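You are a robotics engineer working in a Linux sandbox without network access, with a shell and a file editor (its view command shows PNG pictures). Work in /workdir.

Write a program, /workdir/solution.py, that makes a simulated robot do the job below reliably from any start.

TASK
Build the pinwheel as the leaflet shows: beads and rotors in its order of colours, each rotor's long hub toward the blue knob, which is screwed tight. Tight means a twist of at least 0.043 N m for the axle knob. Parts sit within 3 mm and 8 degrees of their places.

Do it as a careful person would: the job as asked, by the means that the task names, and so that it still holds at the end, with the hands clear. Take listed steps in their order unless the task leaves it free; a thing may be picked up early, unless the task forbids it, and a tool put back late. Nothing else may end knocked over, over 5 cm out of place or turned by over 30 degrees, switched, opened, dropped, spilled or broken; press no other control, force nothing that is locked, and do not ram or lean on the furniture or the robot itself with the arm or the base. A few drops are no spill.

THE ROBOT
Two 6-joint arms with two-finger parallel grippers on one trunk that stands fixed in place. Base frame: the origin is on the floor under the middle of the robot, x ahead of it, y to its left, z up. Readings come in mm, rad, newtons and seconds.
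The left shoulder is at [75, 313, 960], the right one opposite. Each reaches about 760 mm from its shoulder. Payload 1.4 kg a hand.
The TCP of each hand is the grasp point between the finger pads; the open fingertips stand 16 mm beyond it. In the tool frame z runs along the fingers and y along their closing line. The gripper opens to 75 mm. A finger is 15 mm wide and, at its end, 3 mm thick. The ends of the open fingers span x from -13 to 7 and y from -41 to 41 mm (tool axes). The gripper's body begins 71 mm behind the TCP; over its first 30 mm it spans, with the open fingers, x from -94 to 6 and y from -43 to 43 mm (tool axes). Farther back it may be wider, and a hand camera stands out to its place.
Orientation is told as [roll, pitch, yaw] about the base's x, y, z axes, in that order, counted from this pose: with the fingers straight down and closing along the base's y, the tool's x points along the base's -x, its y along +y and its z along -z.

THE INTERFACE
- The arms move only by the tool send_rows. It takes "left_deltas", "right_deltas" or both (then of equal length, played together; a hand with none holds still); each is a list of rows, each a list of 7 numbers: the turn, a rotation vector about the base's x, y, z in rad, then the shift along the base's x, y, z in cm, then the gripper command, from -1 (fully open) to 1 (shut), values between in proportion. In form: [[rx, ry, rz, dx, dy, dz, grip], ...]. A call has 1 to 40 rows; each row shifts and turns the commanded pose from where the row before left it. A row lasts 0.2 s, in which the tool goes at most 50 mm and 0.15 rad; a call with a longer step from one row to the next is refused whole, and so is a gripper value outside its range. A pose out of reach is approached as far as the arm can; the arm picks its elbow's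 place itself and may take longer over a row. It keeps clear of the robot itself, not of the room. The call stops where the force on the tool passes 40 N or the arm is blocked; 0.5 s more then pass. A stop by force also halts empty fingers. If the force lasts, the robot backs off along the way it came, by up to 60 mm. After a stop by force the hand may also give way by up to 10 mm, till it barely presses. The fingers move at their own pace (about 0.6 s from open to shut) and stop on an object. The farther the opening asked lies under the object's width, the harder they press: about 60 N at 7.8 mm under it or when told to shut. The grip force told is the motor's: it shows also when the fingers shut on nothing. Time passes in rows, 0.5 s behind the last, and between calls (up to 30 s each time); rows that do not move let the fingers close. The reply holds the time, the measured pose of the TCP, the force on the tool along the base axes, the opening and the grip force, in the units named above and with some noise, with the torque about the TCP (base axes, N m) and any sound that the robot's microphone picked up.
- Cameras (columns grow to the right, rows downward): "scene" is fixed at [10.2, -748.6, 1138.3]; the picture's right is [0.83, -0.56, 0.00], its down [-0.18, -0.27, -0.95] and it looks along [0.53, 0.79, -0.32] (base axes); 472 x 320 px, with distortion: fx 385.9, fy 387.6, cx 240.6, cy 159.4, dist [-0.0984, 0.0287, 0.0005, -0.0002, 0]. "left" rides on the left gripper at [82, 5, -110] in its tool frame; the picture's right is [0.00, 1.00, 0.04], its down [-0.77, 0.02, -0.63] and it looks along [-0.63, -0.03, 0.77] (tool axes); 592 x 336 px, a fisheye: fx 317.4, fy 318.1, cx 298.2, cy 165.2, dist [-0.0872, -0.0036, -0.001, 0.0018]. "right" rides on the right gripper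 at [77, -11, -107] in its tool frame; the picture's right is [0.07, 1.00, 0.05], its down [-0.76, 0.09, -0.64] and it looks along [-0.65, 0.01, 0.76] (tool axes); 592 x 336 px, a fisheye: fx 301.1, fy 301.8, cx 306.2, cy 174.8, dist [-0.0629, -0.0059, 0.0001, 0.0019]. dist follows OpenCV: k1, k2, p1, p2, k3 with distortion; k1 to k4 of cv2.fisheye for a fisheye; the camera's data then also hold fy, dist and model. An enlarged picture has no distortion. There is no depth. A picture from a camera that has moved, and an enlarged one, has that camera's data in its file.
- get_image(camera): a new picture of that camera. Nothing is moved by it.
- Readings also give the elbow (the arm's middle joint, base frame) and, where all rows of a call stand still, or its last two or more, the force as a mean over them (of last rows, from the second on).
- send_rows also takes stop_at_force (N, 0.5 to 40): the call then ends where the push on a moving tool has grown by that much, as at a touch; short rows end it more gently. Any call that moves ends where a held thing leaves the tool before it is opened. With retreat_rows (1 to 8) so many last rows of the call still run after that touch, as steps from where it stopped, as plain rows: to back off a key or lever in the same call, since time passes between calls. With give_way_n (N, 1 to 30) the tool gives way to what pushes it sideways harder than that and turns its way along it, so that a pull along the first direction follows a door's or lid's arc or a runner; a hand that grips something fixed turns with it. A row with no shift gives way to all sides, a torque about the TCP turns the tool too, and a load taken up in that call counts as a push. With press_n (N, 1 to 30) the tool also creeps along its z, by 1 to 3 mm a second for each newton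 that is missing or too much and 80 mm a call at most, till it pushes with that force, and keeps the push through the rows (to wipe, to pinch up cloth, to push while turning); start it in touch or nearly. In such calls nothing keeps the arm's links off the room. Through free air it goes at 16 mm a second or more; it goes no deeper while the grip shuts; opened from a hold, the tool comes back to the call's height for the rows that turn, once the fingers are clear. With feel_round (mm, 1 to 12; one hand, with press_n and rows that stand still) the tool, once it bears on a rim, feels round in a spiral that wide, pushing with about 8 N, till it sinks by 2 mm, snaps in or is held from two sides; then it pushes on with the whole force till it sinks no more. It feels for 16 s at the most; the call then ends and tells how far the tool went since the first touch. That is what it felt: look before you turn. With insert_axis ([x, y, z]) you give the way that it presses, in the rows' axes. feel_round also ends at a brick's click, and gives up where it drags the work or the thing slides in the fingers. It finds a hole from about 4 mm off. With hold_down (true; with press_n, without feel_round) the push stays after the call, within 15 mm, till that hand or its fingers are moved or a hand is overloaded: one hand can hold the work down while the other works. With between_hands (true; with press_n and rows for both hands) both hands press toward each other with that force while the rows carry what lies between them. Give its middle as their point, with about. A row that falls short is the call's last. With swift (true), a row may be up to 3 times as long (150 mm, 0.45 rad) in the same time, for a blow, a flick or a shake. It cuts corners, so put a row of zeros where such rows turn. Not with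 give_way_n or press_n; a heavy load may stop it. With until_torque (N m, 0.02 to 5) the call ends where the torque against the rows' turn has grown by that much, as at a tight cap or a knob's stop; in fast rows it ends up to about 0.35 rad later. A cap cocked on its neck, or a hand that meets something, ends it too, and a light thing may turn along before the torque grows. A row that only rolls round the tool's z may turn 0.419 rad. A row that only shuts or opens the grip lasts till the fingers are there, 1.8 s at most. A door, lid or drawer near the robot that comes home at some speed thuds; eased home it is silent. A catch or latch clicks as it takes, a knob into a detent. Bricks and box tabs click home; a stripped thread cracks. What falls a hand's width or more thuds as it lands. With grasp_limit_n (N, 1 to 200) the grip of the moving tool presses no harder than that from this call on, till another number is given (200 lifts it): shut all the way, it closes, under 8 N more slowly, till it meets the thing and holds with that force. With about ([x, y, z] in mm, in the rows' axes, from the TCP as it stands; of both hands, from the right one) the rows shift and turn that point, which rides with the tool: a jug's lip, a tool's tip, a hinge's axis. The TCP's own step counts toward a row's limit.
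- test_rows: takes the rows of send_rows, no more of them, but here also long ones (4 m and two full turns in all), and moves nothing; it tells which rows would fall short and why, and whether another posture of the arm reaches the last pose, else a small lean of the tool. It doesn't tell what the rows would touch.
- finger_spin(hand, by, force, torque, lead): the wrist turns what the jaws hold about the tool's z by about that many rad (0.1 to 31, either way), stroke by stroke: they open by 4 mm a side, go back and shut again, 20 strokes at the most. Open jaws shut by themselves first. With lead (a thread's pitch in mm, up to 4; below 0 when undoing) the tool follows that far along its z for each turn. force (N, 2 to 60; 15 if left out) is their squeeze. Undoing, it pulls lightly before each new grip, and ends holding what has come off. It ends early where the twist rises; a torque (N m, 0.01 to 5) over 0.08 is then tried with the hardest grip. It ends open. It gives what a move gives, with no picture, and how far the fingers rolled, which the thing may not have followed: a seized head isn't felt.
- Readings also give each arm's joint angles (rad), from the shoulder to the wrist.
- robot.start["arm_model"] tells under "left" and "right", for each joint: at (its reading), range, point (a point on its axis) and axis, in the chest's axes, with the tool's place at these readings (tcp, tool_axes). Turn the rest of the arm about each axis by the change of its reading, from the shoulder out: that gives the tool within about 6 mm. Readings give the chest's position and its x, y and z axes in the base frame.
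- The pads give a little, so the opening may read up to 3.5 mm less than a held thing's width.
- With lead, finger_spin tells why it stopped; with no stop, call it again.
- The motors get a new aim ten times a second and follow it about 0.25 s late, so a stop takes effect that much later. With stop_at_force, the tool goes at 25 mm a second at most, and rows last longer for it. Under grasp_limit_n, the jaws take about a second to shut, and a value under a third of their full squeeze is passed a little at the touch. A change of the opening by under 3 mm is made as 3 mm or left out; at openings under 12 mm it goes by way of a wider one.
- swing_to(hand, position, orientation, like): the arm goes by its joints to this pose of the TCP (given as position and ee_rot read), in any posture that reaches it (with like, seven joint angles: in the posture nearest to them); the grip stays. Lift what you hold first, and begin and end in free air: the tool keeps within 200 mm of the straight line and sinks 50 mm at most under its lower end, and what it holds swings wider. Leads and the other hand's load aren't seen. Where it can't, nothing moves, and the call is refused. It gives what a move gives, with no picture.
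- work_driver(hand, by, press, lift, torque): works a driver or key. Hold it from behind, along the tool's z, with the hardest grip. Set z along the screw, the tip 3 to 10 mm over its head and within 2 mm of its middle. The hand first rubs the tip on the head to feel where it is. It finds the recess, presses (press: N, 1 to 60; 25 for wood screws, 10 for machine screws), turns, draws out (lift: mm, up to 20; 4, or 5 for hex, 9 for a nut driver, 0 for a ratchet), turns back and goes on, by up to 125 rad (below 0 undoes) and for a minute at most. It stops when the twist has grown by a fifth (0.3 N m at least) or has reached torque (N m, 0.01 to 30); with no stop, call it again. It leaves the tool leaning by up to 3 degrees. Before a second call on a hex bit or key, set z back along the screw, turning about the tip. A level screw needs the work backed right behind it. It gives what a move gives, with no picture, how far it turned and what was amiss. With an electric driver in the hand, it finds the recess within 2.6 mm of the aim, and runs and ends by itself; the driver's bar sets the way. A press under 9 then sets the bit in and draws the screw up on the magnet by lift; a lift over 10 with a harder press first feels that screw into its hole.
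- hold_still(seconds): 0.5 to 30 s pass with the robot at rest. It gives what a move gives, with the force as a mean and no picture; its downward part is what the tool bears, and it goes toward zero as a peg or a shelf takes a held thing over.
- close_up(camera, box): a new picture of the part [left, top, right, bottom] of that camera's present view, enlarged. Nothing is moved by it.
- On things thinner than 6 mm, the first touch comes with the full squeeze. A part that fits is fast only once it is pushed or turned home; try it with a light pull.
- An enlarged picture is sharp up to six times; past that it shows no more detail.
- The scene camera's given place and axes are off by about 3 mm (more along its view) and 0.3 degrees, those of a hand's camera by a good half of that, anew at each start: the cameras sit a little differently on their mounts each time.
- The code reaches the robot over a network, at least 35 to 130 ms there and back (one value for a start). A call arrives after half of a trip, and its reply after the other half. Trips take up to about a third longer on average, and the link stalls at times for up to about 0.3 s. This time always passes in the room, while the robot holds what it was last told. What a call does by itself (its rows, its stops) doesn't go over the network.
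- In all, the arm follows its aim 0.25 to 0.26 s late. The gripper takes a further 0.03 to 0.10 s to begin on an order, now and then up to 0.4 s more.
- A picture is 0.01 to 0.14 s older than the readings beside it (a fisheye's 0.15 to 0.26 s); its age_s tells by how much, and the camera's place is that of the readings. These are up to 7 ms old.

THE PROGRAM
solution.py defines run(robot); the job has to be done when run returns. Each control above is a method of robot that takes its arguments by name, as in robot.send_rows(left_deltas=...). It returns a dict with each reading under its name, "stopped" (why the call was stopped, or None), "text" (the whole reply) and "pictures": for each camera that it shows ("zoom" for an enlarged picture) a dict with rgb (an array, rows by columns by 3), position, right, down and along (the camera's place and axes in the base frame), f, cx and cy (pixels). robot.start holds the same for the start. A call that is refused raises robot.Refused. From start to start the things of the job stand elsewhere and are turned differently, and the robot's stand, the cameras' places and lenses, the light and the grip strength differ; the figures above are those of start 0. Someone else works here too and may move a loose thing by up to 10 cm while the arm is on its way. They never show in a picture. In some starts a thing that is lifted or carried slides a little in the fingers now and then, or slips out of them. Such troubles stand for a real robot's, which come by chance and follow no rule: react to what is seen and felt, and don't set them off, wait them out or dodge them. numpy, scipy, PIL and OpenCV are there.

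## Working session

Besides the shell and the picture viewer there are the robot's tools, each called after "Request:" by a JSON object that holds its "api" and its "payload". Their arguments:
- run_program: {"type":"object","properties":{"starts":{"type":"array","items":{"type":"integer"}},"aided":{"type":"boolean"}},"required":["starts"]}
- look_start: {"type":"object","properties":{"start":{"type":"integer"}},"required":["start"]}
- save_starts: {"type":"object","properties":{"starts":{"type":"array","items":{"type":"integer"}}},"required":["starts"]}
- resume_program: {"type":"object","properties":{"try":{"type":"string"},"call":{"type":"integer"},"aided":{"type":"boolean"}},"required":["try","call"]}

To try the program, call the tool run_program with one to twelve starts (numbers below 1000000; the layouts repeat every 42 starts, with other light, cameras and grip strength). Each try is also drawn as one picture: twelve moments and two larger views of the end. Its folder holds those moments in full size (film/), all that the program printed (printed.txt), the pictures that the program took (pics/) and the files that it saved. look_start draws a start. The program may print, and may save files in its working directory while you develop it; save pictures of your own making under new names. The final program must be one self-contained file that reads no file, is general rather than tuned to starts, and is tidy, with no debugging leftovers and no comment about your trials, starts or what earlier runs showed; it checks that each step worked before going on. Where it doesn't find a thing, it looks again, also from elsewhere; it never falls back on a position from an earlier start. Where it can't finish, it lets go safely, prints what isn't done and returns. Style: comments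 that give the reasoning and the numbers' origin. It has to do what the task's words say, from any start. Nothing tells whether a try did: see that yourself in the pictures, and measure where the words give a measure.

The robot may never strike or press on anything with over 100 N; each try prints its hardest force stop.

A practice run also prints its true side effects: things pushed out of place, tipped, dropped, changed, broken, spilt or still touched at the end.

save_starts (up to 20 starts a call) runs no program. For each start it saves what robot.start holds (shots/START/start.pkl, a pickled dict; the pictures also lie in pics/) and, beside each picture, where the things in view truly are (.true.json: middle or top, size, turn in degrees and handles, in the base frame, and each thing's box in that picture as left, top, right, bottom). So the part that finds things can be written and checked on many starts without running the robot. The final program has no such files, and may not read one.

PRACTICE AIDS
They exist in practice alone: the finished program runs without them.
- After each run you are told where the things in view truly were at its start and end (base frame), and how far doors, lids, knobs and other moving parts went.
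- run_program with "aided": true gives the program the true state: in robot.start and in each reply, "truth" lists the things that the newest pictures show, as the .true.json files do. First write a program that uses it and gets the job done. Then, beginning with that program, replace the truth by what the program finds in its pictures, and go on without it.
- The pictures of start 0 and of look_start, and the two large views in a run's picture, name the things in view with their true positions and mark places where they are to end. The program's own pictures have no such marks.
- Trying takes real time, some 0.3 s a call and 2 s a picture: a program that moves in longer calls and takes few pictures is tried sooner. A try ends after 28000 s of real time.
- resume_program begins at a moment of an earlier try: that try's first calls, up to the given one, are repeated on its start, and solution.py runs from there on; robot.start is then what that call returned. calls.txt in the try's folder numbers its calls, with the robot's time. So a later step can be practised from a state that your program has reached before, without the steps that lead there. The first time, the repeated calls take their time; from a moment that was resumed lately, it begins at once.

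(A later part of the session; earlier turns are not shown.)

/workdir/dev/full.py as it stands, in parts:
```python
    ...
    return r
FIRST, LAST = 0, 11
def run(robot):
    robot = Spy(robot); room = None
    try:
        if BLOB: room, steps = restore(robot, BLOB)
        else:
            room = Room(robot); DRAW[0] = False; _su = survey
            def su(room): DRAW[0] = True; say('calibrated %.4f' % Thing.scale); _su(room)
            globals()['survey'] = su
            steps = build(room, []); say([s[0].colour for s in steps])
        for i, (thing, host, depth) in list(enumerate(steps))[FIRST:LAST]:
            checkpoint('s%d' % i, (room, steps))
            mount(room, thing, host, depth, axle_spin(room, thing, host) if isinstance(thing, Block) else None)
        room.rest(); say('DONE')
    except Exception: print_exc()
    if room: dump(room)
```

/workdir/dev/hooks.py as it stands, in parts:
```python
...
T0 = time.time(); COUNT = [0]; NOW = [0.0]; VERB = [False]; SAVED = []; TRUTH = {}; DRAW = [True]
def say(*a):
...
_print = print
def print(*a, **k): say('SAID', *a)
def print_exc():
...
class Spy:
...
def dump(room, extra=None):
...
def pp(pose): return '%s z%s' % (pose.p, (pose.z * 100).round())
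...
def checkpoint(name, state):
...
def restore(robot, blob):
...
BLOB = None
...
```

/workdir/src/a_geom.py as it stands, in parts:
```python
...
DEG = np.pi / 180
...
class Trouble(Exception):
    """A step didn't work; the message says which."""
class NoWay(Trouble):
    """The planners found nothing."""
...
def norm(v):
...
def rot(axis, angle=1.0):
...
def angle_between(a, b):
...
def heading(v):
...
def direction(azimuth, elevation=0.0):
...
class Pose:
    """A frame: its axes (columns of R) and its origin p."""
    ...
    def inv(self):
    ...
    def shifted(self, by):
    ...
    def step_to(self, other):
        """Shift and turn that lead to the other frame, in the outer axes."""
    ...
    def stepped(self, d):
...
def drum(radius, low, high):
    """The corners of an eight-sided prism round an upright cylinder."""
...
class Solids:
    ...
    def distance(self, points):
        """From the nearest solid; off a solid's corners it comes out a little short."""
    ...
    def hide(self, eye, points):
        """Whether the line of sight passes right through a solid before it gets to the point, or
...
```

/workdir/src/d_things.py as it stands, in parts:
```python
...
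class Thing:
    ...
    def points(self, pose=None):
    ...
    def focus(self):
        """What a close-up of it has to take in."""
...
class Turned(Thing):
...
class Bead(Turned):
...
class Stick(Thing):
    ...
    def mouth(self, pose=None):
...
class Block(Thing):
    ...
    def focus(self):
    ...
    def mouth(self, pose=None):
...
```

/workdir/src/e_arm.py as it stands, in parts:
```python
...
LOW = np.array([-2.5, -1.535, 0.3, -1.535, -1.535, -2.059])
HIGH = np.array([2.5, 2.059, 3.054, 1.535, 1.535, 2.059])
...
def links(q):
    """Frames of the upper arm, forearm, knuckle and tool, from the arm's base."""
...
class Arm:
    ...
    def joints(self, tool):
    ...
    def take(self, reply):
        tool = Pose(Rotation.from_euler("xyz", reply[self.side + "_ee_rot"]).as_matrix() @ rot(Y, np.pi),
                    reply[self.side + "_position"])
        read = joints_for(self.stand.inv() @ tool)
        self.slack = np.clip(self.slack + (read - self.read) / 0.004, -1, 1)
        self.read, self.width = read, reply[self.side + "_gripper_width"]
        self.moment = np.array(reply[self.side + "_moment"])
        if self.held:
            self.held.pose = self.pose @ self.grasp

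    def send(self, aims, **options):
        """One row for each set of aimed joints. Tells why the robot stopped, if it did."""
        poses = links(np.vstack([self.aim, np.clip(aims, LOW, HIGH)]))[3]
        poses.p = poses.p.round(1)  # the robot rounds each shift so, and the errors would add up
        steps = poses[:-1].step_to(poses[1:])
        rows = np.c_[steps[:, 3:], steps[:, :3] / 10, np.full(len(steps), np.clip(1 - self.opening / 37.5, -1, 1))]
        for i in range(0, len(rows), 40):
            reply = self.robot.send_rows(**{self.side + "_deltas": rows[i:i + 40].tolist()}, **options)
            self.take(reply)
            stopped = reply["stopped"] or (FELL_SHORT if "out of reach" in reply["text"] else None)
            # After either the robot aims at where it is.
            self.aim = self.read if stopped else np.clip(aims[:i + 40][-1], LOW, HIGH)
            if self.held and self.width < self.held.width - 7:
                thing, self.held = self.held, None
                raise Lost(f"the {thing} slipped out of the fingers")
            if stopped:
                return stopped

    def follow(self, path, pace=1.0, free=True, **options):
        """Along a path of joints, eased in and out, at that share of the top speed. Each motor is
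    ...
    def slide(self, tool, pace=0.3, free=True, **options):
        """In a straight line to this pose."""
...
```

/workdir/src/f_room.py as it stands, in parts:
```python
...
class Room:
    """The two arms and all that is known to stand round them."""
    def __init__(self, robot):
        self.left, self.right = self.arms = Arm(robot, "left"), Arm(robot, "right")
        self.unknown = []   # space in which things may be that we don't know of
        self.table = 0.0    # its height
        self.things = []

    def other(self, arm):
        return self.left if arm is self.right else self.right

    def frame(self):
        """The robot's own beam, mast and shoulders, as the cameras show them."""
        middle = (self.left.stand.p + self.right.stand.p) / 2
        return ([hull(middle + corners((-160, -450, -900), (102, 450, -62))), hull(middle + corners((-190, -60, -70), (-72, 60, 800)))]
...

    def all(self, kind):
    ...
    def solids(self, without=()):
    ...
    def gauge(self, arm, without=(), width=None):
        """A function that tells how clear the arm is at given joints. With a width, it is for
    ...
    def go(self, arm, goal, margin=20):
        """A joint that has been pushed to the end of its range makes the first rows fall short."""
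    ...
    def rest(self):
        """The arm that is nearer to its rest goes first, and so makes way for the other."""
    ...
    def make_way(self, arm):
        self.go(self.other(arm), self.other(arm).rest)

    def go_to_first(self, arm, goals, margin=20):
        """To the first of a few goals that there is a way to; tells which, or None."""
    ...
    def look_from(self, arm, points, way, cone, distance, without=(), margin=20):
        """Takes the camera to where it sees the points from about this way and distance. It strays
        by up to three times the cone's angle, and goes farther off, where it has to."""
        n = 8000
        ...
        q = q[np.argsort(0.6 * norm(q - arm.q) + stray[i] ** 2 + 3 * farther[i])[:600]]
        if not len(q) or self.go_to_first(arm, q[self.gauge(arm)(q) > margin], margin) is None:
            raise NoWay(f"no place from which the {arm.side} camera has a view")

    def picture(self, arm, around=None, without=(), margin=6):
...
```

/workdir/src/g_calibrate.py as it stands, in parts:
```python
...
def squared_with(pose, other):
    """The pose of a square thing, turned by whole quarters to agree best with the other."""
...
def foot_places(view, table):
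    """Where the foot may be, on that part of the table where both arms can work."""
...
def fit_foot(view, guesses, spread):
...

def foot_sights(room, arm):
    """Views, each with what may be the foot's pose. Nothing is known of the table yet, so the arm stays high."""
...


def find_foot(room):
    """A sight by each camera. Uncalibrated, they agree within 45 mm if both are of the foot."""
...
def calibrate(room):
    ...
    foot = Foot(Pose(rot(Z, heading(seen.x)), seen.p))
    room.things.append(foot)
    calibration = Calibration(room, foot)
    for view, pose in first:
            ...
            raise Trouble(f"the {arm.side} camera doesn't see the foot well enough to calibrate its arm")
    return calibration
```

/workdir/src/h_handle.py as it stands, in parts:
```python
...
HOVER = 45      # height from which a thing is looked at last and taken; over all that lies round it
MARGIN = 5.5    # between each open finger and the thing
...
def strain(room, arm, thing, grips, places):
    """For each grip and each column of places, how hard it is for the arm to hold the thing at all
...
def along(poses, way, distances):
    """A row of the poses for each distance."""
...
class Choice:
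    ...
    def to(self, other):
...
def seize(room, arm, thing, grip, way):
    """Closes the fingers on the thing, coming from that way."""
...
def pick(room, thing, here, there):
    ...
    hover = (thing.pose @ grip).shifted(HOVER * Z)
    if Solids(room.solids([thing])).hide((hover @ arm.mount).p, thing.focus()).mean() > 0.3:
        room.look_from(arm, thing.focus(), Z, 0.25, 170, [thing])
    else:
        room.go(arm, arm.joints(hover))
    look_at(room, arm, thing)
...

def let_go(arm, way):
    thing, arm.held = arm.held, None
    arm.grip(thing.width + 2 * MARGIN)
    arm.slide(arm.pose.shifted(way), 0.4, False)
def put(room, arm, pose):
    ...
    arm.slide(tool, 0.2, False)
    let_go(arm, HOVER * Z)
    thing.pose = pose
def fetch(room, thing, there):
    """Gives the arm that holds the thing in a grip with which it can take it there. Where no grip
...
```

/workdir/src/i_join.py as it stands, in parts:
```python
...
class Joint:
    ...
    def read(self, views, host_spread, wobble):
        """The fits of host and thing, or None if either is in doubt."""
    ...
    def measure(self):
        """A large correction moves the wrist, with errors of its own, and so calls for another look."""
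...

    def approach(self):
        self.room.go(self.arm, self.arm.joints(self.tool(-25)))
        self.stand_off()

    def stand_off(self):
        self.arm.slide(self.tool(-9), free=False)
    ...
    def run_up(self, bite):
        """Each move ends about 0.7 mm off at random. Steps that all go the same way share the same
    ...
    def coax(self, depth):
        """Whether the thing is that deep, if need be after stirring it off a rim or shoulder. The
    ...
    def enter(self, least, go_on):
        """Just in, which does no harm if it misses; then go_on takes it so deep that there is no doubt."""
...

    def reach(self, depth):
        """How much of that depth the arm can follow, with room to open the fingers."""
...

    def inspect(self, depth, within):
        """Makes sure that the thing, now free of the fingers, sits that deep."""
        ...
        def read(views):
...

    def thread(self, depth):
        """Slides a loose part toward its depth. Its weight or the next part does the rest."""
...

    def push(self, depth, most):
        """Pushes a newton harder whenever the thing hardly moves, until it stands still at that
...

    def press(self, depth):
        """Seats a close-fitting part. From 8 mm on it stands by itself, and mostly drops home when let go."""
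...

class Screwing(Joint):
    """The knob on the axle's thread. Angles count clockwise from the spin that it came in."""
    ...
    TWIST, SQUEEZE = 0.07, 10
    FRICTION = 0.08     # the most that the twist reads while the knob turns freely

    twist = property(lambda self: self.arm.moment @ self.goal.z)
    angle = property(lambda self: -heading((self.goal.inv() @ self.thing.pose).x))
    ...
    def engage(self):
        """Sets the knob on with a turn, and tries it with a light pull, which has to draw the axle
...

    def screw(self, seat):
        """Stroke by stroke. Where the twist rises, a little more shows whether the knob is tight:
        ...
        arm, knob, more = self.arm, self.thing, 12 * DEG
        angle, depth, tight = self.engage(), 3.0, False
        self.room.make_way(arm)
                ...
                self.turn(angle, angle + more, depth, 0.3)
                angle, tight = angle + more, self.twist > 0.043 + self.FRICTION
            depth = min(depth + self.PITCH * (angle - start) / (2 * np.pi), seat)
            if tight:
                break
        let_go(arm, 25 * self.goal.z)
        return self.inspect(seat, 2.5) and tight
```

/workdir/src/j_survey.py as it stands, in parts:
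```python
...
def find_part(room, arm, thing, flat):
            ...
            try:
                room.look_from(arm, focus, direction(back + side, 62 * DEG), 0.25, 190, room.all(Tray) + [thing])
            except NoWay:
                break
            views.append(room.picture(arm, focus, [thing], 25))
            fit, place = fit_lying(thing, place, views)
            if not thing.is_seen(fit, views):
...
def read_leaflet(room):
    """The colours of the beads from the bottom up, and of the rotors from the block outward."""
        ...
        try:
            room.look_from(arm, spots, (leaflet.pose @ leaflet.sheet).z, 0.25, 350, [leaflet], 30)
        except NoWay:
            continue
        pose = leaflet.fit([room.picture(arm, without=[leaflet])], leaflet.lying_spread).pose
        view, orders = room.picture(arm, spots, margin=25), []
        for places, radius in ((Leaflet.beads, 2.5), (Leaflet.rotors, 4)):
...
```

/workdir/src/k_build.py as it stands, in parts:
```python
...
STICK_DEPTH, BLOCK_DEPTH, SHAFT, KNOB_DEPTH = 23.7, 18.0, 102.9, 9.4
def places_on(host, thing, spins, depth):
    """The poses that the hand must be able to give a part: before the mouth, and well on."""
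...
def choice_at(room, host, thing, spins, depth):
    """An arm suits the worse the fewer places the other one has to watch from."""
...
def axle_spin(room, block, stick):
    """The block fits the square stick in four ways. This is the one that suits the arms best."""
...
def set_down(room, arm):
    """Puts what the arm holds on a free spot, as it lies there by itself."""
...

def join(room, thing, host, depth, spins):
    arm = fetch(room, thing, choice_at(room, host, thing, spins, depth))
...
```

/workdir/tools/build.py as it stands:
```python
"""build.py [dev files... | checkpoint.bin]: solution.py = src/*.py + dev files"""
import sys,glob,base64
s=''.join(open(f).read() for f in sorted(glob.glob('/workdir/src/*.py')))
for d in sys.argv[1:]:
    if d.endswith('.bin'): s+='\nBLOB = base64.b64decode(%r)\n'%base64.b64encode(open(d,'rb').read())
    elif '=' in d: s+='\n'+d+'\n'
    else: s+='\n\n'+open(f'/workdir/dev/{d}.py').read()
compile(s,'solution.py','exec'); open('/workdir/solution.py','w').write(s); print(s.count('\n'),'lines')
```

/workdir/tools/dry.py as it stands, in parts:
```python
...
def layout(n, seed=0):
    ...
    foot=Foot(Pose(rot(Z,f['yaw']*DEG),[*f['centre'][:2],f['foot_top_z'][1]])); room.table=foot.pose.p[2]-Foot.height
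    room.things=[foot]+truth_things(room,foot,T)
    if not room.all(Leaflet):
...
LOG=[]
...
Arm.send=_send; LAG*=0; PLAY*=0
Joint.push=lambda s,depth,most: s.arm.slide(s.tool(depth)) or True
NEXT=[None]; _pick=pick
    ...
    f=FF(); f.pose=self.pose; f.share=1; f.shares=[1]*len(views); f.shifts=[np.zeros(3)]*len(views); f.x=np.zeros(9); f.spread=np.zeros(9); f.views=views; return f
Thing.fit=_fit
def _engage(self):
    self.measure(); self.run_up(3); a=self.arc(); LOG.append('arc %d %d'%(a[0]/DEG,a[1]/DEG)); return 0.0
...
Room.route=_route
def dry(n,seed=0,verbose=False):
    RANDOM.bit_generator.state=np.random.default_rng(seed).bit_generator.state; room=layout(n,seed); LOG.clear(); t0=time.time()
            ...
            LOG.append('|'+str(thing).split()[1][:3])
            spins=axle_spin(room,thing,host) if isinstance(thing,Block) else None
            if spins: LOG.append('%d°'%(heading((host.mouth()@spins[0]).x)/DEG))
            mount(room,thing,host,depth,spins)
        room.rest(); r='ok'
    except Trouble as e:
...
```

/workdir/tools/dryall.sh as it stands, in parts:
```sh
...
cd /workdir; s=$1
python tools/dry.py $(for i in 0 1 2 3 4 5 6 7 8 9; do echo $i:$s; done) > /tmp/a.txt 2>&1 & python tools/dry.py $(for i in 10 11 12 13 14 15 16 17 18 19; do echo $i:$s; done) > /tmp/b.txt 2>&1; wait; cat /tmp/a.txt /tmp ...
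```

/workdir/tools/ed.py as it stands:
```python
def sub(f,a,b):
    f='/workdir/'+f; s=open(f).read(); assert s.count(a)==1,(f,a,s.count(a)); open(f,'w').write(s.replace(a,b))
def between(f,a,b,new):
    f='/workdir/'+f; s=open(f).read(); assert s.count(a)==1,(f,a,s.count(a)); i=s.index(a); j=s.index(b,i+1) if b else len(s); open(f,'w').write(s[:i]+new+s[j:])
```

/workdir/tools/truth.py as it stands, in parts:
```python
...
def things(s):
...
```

Request:
{"api": "resume_program", "payload": {"try": "042_start10", "call": 457}}

```text
start 10: the program ran to its end; ended at 822 s after 5 calls; force stops 0; side effects: the hand isn't clear of pinwheel stick; picture: runs/046_start10/film.png
truly, at the start (base frame, mm): pinwheel foot middle [465.0, -66.0, 763.0], turned -148.0 degrees; square stick middle [401.0, 138.0, 764.0], turned -71.0 degrees; axle block middle [385.0, 205.0, 766.0], turned -71.0 degrees; pinwheel rotor middle [508.0, -251.0, 764.0], turned -41.0 degrees; large bead middle [495.0, 400.0, 762.0], turned 50.0 degrees; pinwheel rotor middle [407.0, -419.0, 764.0], turned 152.0 degrees; large bead middle [373.0, 281.0, 766.0], turned 140.0 degrees; pinwheel rotor middle [366.0, -309.0, 765.0], turned -43.0 degrees; large bead middle [316.0, 401.0, 762.0], turned 54.0 degrees; axle spacer middle [244.0, 237.0, 756.0], turned 156.0 degrees; axle spacer middle [269.0, 160.0, 756.0], turned 2.0 degrees; axle knob middle [658.0, -280.0, 754.0], turned -131.0 degrees; stick parts tray middle [370.0, 228.0, 756.0], turned -71.0 degrees; rotor tray middle [478.0, -320.0, 754.0], turned -78.0 degrees; pinwheel leaflet middle [720.0, 64.0, 879.0], turned -80.0 degrees
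truly, at the end (base frame, mm): pinwheel foot middle [464.0, -65.0, 763.0], turned -148.0 degrees; square stick middle [451.0, -61.0, 867.0], turned -148.0 degrees; axle block middle [385.0, 205.0, 766.0], turned -71.0 degrees; pinwheel rotor middle [508.0, -251.0, 764.0], turned -41.0 degrees; large bead middle [495.0, 400.0, 762.0], turned 50.0 degrees; pinwheel rotor middle [407.0, -419.0, 764.0], turned 152.0 degrees; pinwheel rotor middle [366.0, -309.0, 765.0], turned -43.0 degrees; axle spacer middle [244.0, 237.0, 756.0], turned 156.0 degrees; axle spacer middle [269.0, 160.0, 756.0], turned 2.0 degrees; axle knob middle [658.0, -280.0, 754.0], turned -131.0 degrees; rotor tray middle [478.0, -320.0, 754.0], turned -78.0 degrees; pinwheel leaflet middle [720.0, 64.0, 879.0], turned -80.0 degrees; stick parts tray middle [370.0, 228.0, 756.0], turned -71.0 degrees
[0] [0. 0. 0. 0. 0. 0.] 818.5 [ 32.4  46.8   0.  129.9 -89.6  54.3  -1. ] [428.7, -48.0, 865.9] []
[2, 4, 6] [ 4.1 -2.6 28.2 -0.  -0.  -0. ] 819.3 [ 32.4  46.8   0.  129.9 -89.6  54.3  -1. ] [428.7, -48.0, 865.9] ['left hand out of reashoulder); short by 10.0 mm and 0.0 rad)']
[2] [-1.1  0.7 -7.4  0.   0.  -0. ] 820.1 [ 32.4  46.8   0.  129.9 -89.6  54.3  -1. ] [428.7, -48.0, 865.9] ['left hand out of reahoulder); short by 8.0 mm and 0.035 rad)']
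[4] [ -2.4   1.5 -14.7   0.    0.1  -0. ] 820.9 [ 32.4  46.8   0.  129.9 -89.6  54.3  -1. ] [428.7, -48.0, 865.9] ['left hand out of reahoulder); short by 15.0 mm and 0.07 rad)']
[6] [ 0.6 -0.4  3.   0.   0.  -0. ] 821.6 [ 32.4  46.8   0.  129.9 -89.6  54.3  -1. ] [428.7, -48.0, 865.9] ['left hand out of reahoulder); short by 3.0 mm and 0.052 rad)']
```

```bash
cd /workdir && python - <<'E'
exec(open('tools/ed.py').read())
sub('src/e_arm.py','''        """One row for each set of aimed joints. Tells why the robot stopped, if it did."""
''','''        """One row for each set of aimed joints. Tells why the robot stopped, if it did."""
        if np.maximum(LOW - self.aim, self.aim - HIGH).max() > 0.01:
            self.free_joints()
''')
sub('src/e_arm.py','''    def send(self, aims, **options):''','''    def free_joints(self):
        """Rows don't move an arm that has been pushed past the end of a joint's range; a swing does."""
        self.aim = np.clip(self.aim, LOW + 0.01, HIGH - 0.01)
        tool = self.stand @ links(self.aim)[3]
        angles = Rotation.from_matrix(tool.R @ rot(Y, np.pi)).as_euler("xyz")
        self.take(self.robot.swing_to(hand=self.side, position=tool.p.tolist(), orientation=angles.tolist(), like=self.posture))

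    def send(self, aims, **options):''')
sub('src/e_arm.py','''        self.moment = np.array(reply[self.side + "_moment"])
''','''        self.moment, self.posture = np.array(reply[self.side + "_moment"]), list(reply[self.side + "_joint angles"])
''')
E
cat > dev/p2.py <<'E'
def run(robot):
    robot = Spy(robot); room, steps = restore(robot, BLOB); a = room.left; a.take(robot.start); a.aim = a.read; a.opening = 30
    _print(a.read / DEG); a.free_joints(); _print(a.aim / DEG, a.read / DEG, robot.last['stopped'], robot.last['time_s'])
    for _ in range(2): _print(a.follow(a.q + np.array([0, -4, 0, 3, 0, 0]) * DEG), a.aim / DEG, a.read / DEG)
E
python tools/build.py hooks p2 runs/042_start10/cp_s0.bin
```

```text
2142 lines
```

Request:
{"api": "resume_program", "payload": {"try": "042_start10", "call": 457}}

```text
start 10: the program ran to its end; ended at 820 s after 3 calls; force stops 0; side effects: the hand isn't clear of pinwheel stick; picture: runs/047_start10/film.png
truly, at the start (base frame, mm): pinwheel foot middle [465.0, -66.0, 763.0], turned -148.0 degrees; square stick middle [401.0, 138.0, 764.0], turned -71.0 degrees; axle block middle [385.0, 205.0, 766.0], turned -71.0 degrees; pinwheel rotor middle [508.0, -251.0, 764.0], turned -41.0 degrees; large bead middle [495.0, 400.0, 762.0], turned 50.0 degrees; pinwheel rotor middle [407.0, -419.0, 764.0], turned 152.0 degrees; large bead middle [373.0, 281.0, 766.0], turned 140.0 degrees; pinwheel rotor middle [366.0, -309.0, 765.0], turned -43.0 degrees; large bead middle [316.0, 401.0, 762.0], turned 54.0 degrees; axle spacer middle [244.0, 237.0, 756.0], turned 156.0 degrees; axle spacer middle [269.0, 160.0, 756.0], turned 2.0 degrees; axle knob middle [658.0, -280.0, 754.0], turned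 -131.0 degrees; stick parts tray middle [370.0, 228.0, 756.0], turned -71.0 degrees; rotor tray middle [478.0, -320.0, 754.0], turned -78.0 degrees; pinwheel leaflet middle [720.0, 64.0, 879.0], turned -80.0 degrees
truly, at the end (base frame, mm): pinwheel foot middle [464.0, -65.0, 763.0], turned -148.0 degrees; square stick middle [452.0, -61.0, 867.0], turned -148.0 degrees; axle block middle [385.0, 205.0, 766.0], turned -71.0 degrees; pinwheel rotor middle [508.0, -251.0, 764.0], turned -41.0 degrees; large bead middle [495.0, 400.0, 762.0], turned 50.0 degrees; pinwheel rotor middle [407.0, -419.0, 764.0], turned 152.0 degrees; pinwheel rotor middle [366.0, -309.0, 765.0], turned -43.0 degrees; axle spacer middle [244.0, 237.0, 756.0], turned 156.0 degrees; axle spacer middle [269.0, 160.0, 756.0], turned 2.0 degrees; axle knob middle [658.0, -280.0, 754.0], turned -131.0 degrees; pinwheel leaflet middle [720.0, 64.0, 879.0], turned -80.0 degrees; rotor tray middle [478.0, -320.0, 754.0], turned -78.0 degrees; stick parts tray middle [370.0, 228.0, 756.0], turned -71.0 degrees
[-32.4  46.8 129.8 -92.5 -35.7   1. ]
[-32.4  46.8 129.8 -87.4 -35.7   1. ] [-32.4  46.8 129.8 -92.6 -35.6   1. ] None 818.3
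None [-32.3  42.5 129.9 -87.9 -35.5   1. ] [-32.3  42.8 129.8 -88.4 -35.5   1. ]
None [-32.2  38.5 129.8 -85.  -35.4   1. ] [-32.2  39.  129.7 -86.3 -35.6   1. ]
```

```bash
cd /workdir && python - <<'E'
exec(open('tools/ed.py').read())
sub('src/i_join.py','''    def approach(self):
        self.room.go(self.arm, self.arm.joints(self.tool(-25)))
        self.stand_off()

''','')
s=open('src/i_join.py').read()
reach=s[s.index('    def reach(self'):s.index('    def inspect(')]
sub('src/i_join.py',reach,'')
between('src/i_join.py','    def thread(self, depth):','    def push(','''    def complete(self, depth):
        """Tells whether the thing got that deep."""
        try:
            self.room.go(self.arm, self.arm.joints(self.tool(-25)))
            self.stand_off()
            self.put_on(depth)
        except Trouble:
            at = self.goal.inv()(self.thing.pose.p)
            if norm(at[:2]) > 10 or at[2] > 0:  # otherwise it is on its host, and safest left there
                raise
        return self.leave(depth)


class Threading(Joint):
    """A loose part. It is slid on as far as the hand can go; its weight or the next part does the rest."""

'''+reach+'''    def put_on(self, depth):
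        def go_on():
            self.arm.slide(self.tool(15), 0.1, False)
            return self.coax(11.5)

        self.enter(1.2, go_on)
        self.room.make_way(self.arm)
        self.arm.slide(self.tool(self.reach(depth - 1)), 0.2, False)

    def leave(self, depth):
        left_at = depth if self.goal.z[2] > 0.9 else self.depth
        let_go(self.arm, self.thing, (20 + self.depth) * self.goal.z)
        on = self.inspect(left_at, 5)
        self.thing.pose = self.goal.shifted(-depth * self.goal.z)
        return on


class Seating(Joint):
    """A close-fitting square part. From 8 mm on it stands by itself, and mostly drops home when let go."""

''')
between('src/i_join.py','    def press(self, depth):','class Screwing','''    def put_on(self, depth):
        def go_on():
            self.room.make_way(self.arm)
            self.push(depth, 8)
            return self.depth > 8

        self.enter(0.6, go_on)

    def leave(self, depth):
        arm, thing = self.arm, self.thing
        for most in 8, 12, 16, None:
            let_go(arm, thing, -35 * arm.pose.z)
            home = self.inspect(depth, 2.5)
            if home or not most:
                return home
            self.room.make_way(arm)
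            seize(self.room, arm, thing, arm.grasp.inv(), -35 * (thing.pose @ arm.grasp.inv()).z)
            self.push(depth, most)


''')
sub('src/i_join.py','    def screw(self, seat):','    def put_on(self, seat):')
sub('src/i_join.py','angle, depth, tight = self.engage(), 3.0, False','angle, depth = self.engage(), 3.0')
sub('src/i_join.py','angle, tight = angle + more,','angle, self.tight = angle + more,')
sub('src/i_join.py','''            if tight:
                break
        let_go(arm, 25 * self.goal.z)
        return self.inspect(seat, 2.5) and tight''','''            if self.tight:
                break

    def leave(self, seat):
        let_go(self.arm, self.thing, 25 * self.goal.z)
        return self.inspect(seat, 2.5) and self.tight''')
sub('src/i_join.py','''while the knob turns freely
''','''while the knob turns freely
    tight = False
''')
sub('src/h_handle.py','''def let_go(arm, way):
    thing, arm.held = arm.held, None
''','''def let_go(arm, thing, way):
    arm.held = None
''')
sub('src/h_handle.py','let_go(arm, HOVER * Z)','let_go(arm, thing, HOVER * Z)')
between('src/g_calibrate.py','def foot_sights','def find_foot','''def feet_in_sight(room, arm, table):
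    """Close-ups from where the camera is, each with what may be the foot's pose."""
    for place in foot_places(room.picture(arm, without=room.things), table)[:3]:
        view = room.picture(arm, place + drum(95, -30, 0), room.things)
        fit = fit_foot(view, [Pose(rot(Z, turn * DEG), place) for turn in range(0, 90, 15)], [8, 8, 20, 0.07, 0.07, 0.1])
        if fit and angle_between(fit.pose.z, Z) < 10 * DEG:
            yield view, fit.pose


def foot_sights(room, arm):
    """Nothing is known of the table yet, so the arm stays high."""
    for yaw, pitch in ((35, 1.5), (25, 1.3), (50, 1.5), (10, 1.5), (45, 1.2), (65, 1.3), (-10, 1.3)):
        room.make_way(arm)
        room.go(arm, np.array([-arm.outward * yaw * DEG, 0.1, 1.4, pitch, 0, 0]))
        # Any likely height will do to lay out the picture; the fit finds the distance from the size.
        yield from feet_in_sight(room, arm, arm.stand.p[2] - 180)


''')
sub('src/g_calibrate.py','''    room.things.append(foot)
''','''    room.things, room.built = [foot], [foot]
''')
sub('src/g_calibrate.py','''    return calibration
''','''

def follow_foot(room):
    """If the foot has been moved, all that is built has gone with it."""
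    foot = room.built[0]
    for arm in room.arms:
        room.make_way(arm)
        if room.look_from(arm, foot.points(), direction(heading(arm.stand.p - foot.pose.p), 55 * DEG), 0.3, 330, room.built, 40):
            for _, pose in feet_in_sight(room, arm, room.table):
                step = foot.pose.step_to(squared_with(pose, foot.pose)) * [1, 1, 0, 0, 0, 1]
                move = foot.pose.stepped(step) @ foot.pose.inv()
                for thing in room.built:
                    thing.pose = move @ thing.pose
                return
''')
sub('src/f_room.py','''        self.things = []
''','''        self.things = []
        self.built = []     # those of the things that make up the pinwheel so far
''')
sub('src/f_room.py','''        if not len(q) or self.go_to_first(arm, q[self.gauge(arm)(q) > margin], margin) is None:
            raise NoWay(f"no place from which the {arm.side} camera has a view")
''','''        return len(q) > 0 and self.go_to_first(arm, q[self.gauge(arm)(q) > margin], margin) is not None
''')
sub('src/f_room.py','''        """Takes the camera to where it sees the points from about this way and distance. It strays
        by up to three times the cone's angle, and goes farther off, where it has to."""''','''        """Takes the camera to where it sees the points from about this way and distance, if it can.
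        It strays by up to three times the cone's angle, and goes farther off, where it has to."""''')
sub('src/j_survey.py','''            try:
                room.look_from(arm, focus, direction(back + side, 62 * DEG), 0.25, 190, room.all(Tray) + [thing])
            except NoWay:
                break
''','''            if not room.look_from(arm, focus, direction(back + side, 62 * DEG), 0.25, 190, room.all(Tray) + [thing]):
                break
''')
sub('src/j_survey.py','''        try:
            room.look_from(arm, spots, (leaflet.pose @ leaflet.sheet).z, 0.25, 350, [leaflet], 30)
        except NoWay:
            continue
''','''        if not room.look_from(arm, spots, (leaflet.pose @ leaflet.sheet).z, 0.25, 350, [leaflet], 30):
            continue
''')
sub('src/h_handle.py','''    if Solids(room.solids([thing])).hide((hover @ arm.mount).p, thing.focus()).mean() > 0.3:
        room.look_from(arm, thing.focus(), Z, 0.25, 170, [thing])
    else:
''','''    hidden = Solids(room.solids([thing])).hide((hover @ arm.mount).p, thing.focus()).mean() > 0.3
    if not (hidden and room.look_from(arm, thing.focus(), Z, 0.25, 170, [thing])):
''')
between('src/k_build.py','def join(',None,'''def join(room, thing, host, depth):
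    spins = axle_spin(room, thing, host) if isinstance(thing, Block) else thing.spins()
    arm = fetch(room, thing, choice_at(room, host, thing, spins, depth))
    spin = spins[strain(room, arm, thing, arm.grasp.inv()[None], places_on(host, thing, spins, depth)).argmin()]
    kind = Screwing if isinstance(thing, Knob) else Threading if isinstance(thing, Turned) else Seating
    if not kind(room, arm, host, spin).complete(depth):
        raise Trouble(f"the {thing} isn't home")


def mount(room, thing, host, depth):
    """Fetches a part and joins it to its host, starting afresh when something goes amiss."""
    for _ in range(6):
        try:
            return join(room, thing, host, depth * Thing.scale)
        except Trouble as trouble:
            holder = room.holder()
            if not holder and not isinstance(trouble, (Lost, NoWay)):
                raise
            print(f"{trouble}; starting that step afresh")
            if holder:
                set_down(room, holder)
                follow_foot(room)
            else:
                find_again(room, thing)
    raise Trouble(f"the {thing} couldn't be fitted")


def steps(room):
    """Each part in the leaflet's order, with its host and its depth."""
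    bead_colours, rotor_colours = read_leaflet(room)
    foot, stick, block, knob = (room.all(kind)[0] for kind in (Foot, Stick, Block, Knob))
    beads = sorted(room.all(Bead), key=lambda bead: bead_colours.index(bead.colour))
    rotors = sorted(room.all(Rotor), key=lambda rotor: rotor_colours.index(rotor.colour))
    first, last = room.all(Spacer)
    yield stick, foot, STICK_DEPTH
    for i, bead in enumerate(beads):
        yield bead, stick, Stick.height - STICK_DEPTH - i * Bead.height
    yield block, stick, BLOCK_DEPTH
    depth = SHAFT
    for thing in first, *rotors, last:
        yield thing, block, depth
        depth -= thing.height
    yield knob, block, KNOB_DEPTH


def build(room):
    try:
        calibrate(room)
    except Trouble as trouble:  # someone may have moved the foot meanwhile
        print(f"{trouble}; calibrating afresh")
        calibrate(room)
    survey(room)
    for thing, host, depth in steps(room):
        mount(room, thing, host, depth)
        room.built.append(thing)


def run(robot):
    room = Room(robot)
    try:
        build(room)
        print("The pinwheel is built and its knob is tight.")
    except (Trouble, robot.Refused) as trouble:
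        fitted = ", ".join(str(thing) for thing in room.built[1:]) or "nothing"
        print(f"The pinwheel isn't finished: {trouble}. Fitted so far: {fitted}; all other parts are still to be fitted.")
    try:
        if room.holder():
            set_down(room, room.holder())
        room.rest()
    except (Trouble, robot.Refused) as trouble:
        print(f"The hands couldn't be taken clear: {trouble}.")
''')
sub('src/f_room.py','''    def frame(self):''','''    def holder(self):
        return next((arm for arm in self.arms if arm.held), None)

    def frame(self):''')
between('dev/full.py','FIRST, LAST',None,'''FIRST, LAST = 0, 11
_survey, _mount, _steps, _run, _build = survey, mount, steps, run, build; ST = []
def survey(room): DRAW[0] = True; say('calibrated %.4f' % Thing.scale); _survey(room)
def steps(room):
    ST[:] = _steps(room); say([s[0].colour for s in ST]); return ST[:LAST]
def mount(room, *a): checkpoint('s%d' % (len(room.built) - 1), (room, list(ST))); _mount(room, *a)
_fa = find_again
def find_again(room, thing): was = thing.pose; _fa(room, thing); say('found again', thing, pp(thing.pose), 'was', pp(was))
def build(room):
    ROOM.append(room)
    try:
        if not BLOB: return _build(room)
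        old, ST[:] = restore(room.left.robot, BLOB); room.__dict__.update(old.__dict__); DRAW[0] = True
        for thing, host, depth in ST[len(room.built) - 1:LAST]: mount(room, thing, host, depth); room.built.append(thing)
    except Exception: say(traceback.format_exc()); raise
ROOM = []
def run(robot):
    robot = Spy(robot); DRAW[0] = False
    if BLOB: Room.__init__ = lambda s, r: setattr(s, 'left', type('A', (), dict(robot=r)))
    try: _run(robot)
    except Exception: print_exc()
    say('real %d s, cpu %d s' % (time.time() - T0, time.process_time())); dump(ROOM[0])
''')
sub('tools/dry.py','Joint.push=','Seating.push=')
between('tools/dry.py',"            spins=axle_spin","        room.rest()","            mount(room,thing,host,depth); room.built.append(thing)\n")
sub('tools/dry.py',"room.things=[foot]+","room.built=[foot]; room.things=[foot]+")
sub('tools/dry.py',"def dry(n,","def find_again(room,thing): LOG.append('AGAIN')\ndef feet_in_sight(*a): return []\ndef dry(n,")
E
OMP_NUM_THREADS=1 python tools/dry.py 14:2 17:1 & OMP_NUM_THREADS=1 python tools/dry.py 1 2; wait
```

```text
Traceback (most recent call last):
  File "/workdir/tools/dry.py", line 89, in <module>
    for a in sys.argv[1:]: dry(*map(int,a.split(':')))
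                           ~~~^^^^^^^^^^^^^^^^^^^^^^^^
  File "/workdir/tools/dry.py", line 82, in dry
    mount(room,thing,host,depth); room.built.append(thing)
    ~~~~~^^^^^^^^^^^^^^^^^^^^^^^
  File "/workdir/src/k_build.py", line 61, in mount
    return join(room, thing, host, depth * Thing.scale)
  File "/workdir/src/k_build.py", line 50, in join
    arm = fetch(room, thing, choice_at(room, host, thing, spins, depth))
  File "/workdir/src/h_handle.py", line 140, in fetch
    return pick(room, thing, here, there)[0]
           ~~~~^^^^^^^^^^^^^^^^^^^^^^^^^^
  File "/workdir/tools/dry.py", line 42, in pick
    NEXT[0]=thing; r=_pick(room,thing,a,b); LOG.append('%s%.1f'%(r[0].side[0],a.to(b))); return r
                     ~~~~~^^^^^^^^^^^^^^^^
  File "/workdir/src/h_handle.py", line 108, in pick
    look_at(room, arm, thing)
    ~~~~~~~^^^^^^^^^^^^^^^^^^
  File "/workdir/src/h_handle.py", line 72, in look_at
    if not thing.is_seen(fit, views):
           ~~~~~~~~~~~~~^^^^^^^^^^^^
  File "/workdir/src/d_things.py", line 165, in is_seen
    tint = np.median([colour_axes(view.sample(view.project(top))) for view in views], (0, 1))[1:]
                                  ^^^^^^^^^^^
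AttributeError: 'FV' object has no attribute 'sample'
Traceback (most recent call last):
  File "/workdir/tools/dry.py", line 89, in <module>
    for a in sys.argv[1:]: dry(*map(int,a.split(':')))
                           ~~~^^^^^^^^^^^^^^^^^^^^^^^^
  File "/workdir/tools/dry.py", line 82, in dry
    mount(room,thing,host,depth); room.built.append(thing)
    ~~~~~^^^^^^^^^^^^^^^^^^^^^^^
  File "/workdir/src/k_build.py", line 61, in mount
    return join(room, thing, host, depth * Thing.scale)
  File "/workdir/src/k_build.py", line 50, in join
    arm = fetch(room, thing, choice_at(room, host, thing, spins, depth))
  File "/workdir/src/h_handle.py", line 140, in fetch
    return pick(room, thing, here, there)[0]
           ~~~~^^^^^^^^^^^^^^^^^^^^^^^^^^
  File "/workdir/tools/dry.py", line 42, in pick
    NEXT[0]=thing; r=_pick(room,thing,a,b); LOG.append('%s%.1f'%(r[0].side[0],a.to(b))); return r
                     ~~~~~^^^^^^^^^^^^^^^^
  File "/workdir/src/h_handle.py", line 108, in pick
    look_at(room, arm, thing)
    ~~~~~~~^^^^^^^^^^^^^^^^^^
  File "/workdir/src/h_handle.py", line 72, in look_at
    if not thing.is_seen(fit, views):
           ~~~~~~~~~~~~~^^^^^^^^^^^^
  File "/workdir/src/d_things.py", line 165, in is_seen
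    tint = np.median([colour_axes(view.sample(view.project(top))) for view in views], (0, 1))[1:]
                                  ^^^^^^^^^^^
AttributeError: 'FV' object has no attribute 'sample'
```

```bash
cd /workdir && python - <<'E'
exec(open('tools/ed.py').read())
sub('tools/dry.py',"Thing.fit=_fit\n","Thing.fit=_fit; Turned.is_seen=Thing.is_seen\n")
E
OMP_NUM_THREADS=1 python tools/dry.py 14:2 17:1 & OMP_NUM_THREADS=1 python tools/dry.py 1 2; wait;  python tools/build.py hooks full; env | grep -i thread
```

```text
1 0 [411. -30.] ok 23s |sti l1.8 |bea l1.8 |bea l2.0 |bea l2.1 |blo r2.4 |spa l11.8 r2.8 |rot r2.0 |rot r2.0 |rot r2.2 |spa l5.2 |kno r2.2 arc -29 90
NOWAY ['complete', 'put_on', 'make_way', 'go'] right [ 75.  43.  85.  74. -67. -88.] [-17.   0.  86.  74.   0.   0.] [18. 66.] other [-48.  35.  71.  46.   3.  -4.]
14 2 [400. -62.] ok 27s |sti l1.6 |bea l2.0 |bea l1.9 |bea l1.9 |blo l1.1 r1.6 |spa l1.5 r2.9 |rot r2.5 |rot r2.2 |rot r2.2 |spa r4.7 |kno r2.5 arc -55 100
2 0 [418. -98.] ok 22s |sti r1.7 |bea l2.5 |bea l2.1 |bea r1.9 |blo r2.5 |spa r12.3 |rot r1.7 |rot r1.7 |rot r1.8 |spa r4.5 |kno r2.9 arc -14 20
no grip suits the brown block; starting that step afresh
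17 1 [545. -48.] ok 27s |sti l1.3 l1.9 |bea l2.3 |bea l2.5 |bea l2.5 |blo AGAIN l1.4 r2.5 |spa r3.4 |rot r2.9 |rot r2.0 |rot r2.0 |spa r5.2 |kno r4.6 r2.1 arc -55 105
2263 lines
```

```bash
cd /workdir && python - <<'E'
exec(open('tools/ed.py').read())
sub('src/f_room.py','''        self.go(self.other(arm), self.other(arm).rest)
''','''        """This arm may have narrowed the gap that the other one came through."""
        other = self.other(arm)
        if self.go_to_first(other, [other.rest]) is None:
            self.go(other, other.rest, 10)
''')
E
cat > /tmp/r.py <<'E'
import sys; sys.argv=['x']
exec(open('/workdir/tools/dry.py').read())
def _engage(self):
    self.measure(); self.run_up(3); c=self.room.gauge(self.arm, [self.thing], self.thing.width + 2 * MARGIN + 3)
    A=np.arange(-30,120,10); q=self.joints(A*DEG,3); print(np.c_[A,q/DEG,c(q)].round())
    return 0.0
Screwing.engage=_engage
dry(2)
E
OMP_NUM_THREADS=1 python /tmp/r.py
```

```text
[[-30.  -9.  -1. 175. -63.  37. 102.  -7.]
 [-20. -10.  -9. 172. -44.  39. 106.   4.]
 [-10. -11. -12. 167. -29.  41. 109.  10.]
 [  0. -12. -12. 162. -16.  44. 111.  11.]
 [ 10. -12. -11. 157.  -5.  47. 113.  11.]
 [ 20. -13.  -8. 152.   6.  50. 114.  11.]
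 [ 30. -14.  -4. 147.  16.  52. 115.  12.]
 [ 40. -15.   1. 142.  27.  55. 115.  11.]
 [ 50. -15.   6. 137.  37.  57. 114.  11.]
 [ 60. -16.  12. 131.  47.  60. 113.  11.]
 [ 70. -16.  18. 127.  58.  62. 110.  10.]
 [ 80. -17.  24. 122.  69.  63. 108.  10.]
 [ 90. -17.  31. 118.  79.  65. 104.  11.]
 [100. -17.  37. 115.  90.  66. 100.  11.]
 [110. -17.  43. 112. 101.  66.  95.  11.]]
2 0 [418. -98.] ok 21s |sti r1.7 |bea l2.5 |bea l2.1 |bea r1.9 |blo r2.5 |spa r12.3 |rot r1.7 |rot r1.7 |rot r1.8 |spa r4.5 |kno r2.9
```

```bash
cd /workdir && python - <<'E'
exec(open('tools/ed.py').read())
between('src/k_build.py','''    mouth = host.mouth()
''','def choice_at','''    mouth, shares = host.mouth(), np.linspace(0, 1, 4)
    places = along(mouth @ spins, mouth.z, [25, *-shares * min(depth, 80 if mouth.z[2] > 0.9 else 45)])
    return places @ Pose(rot(Z, np.r_[0, -shares * thing.stroke][:, None]))


''')
E
OMP_NUM_THREADS=1 python tools/dry.py 14:2  & OMP_NUM_THREADS=1 python tools/dry.py 2; wait;  python tools/build.py hooks full
```

```text
2 0 [418. -98.] ok 22s |sti r1.9 |bea l3.2 |bea l3.0 |bea r2.4 |blo r3.1 |spa r13.9 |rot r2.4 |rot r2.4 |rot r2.4 |spa r5.5 |kno r5.2 arc 0 55
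14 2 [400. -62.] ok 26s |sti l1.8 |bea l2.6 |bea l2.6 |bea l2.5 |blo l1.0 r2.3 |spa l1.3 r3.8 |rot r3.4 |rot r2.9 |rot r2.8 |spa r5.7 |kno r3.4 arc -55 100
2266 lines
```

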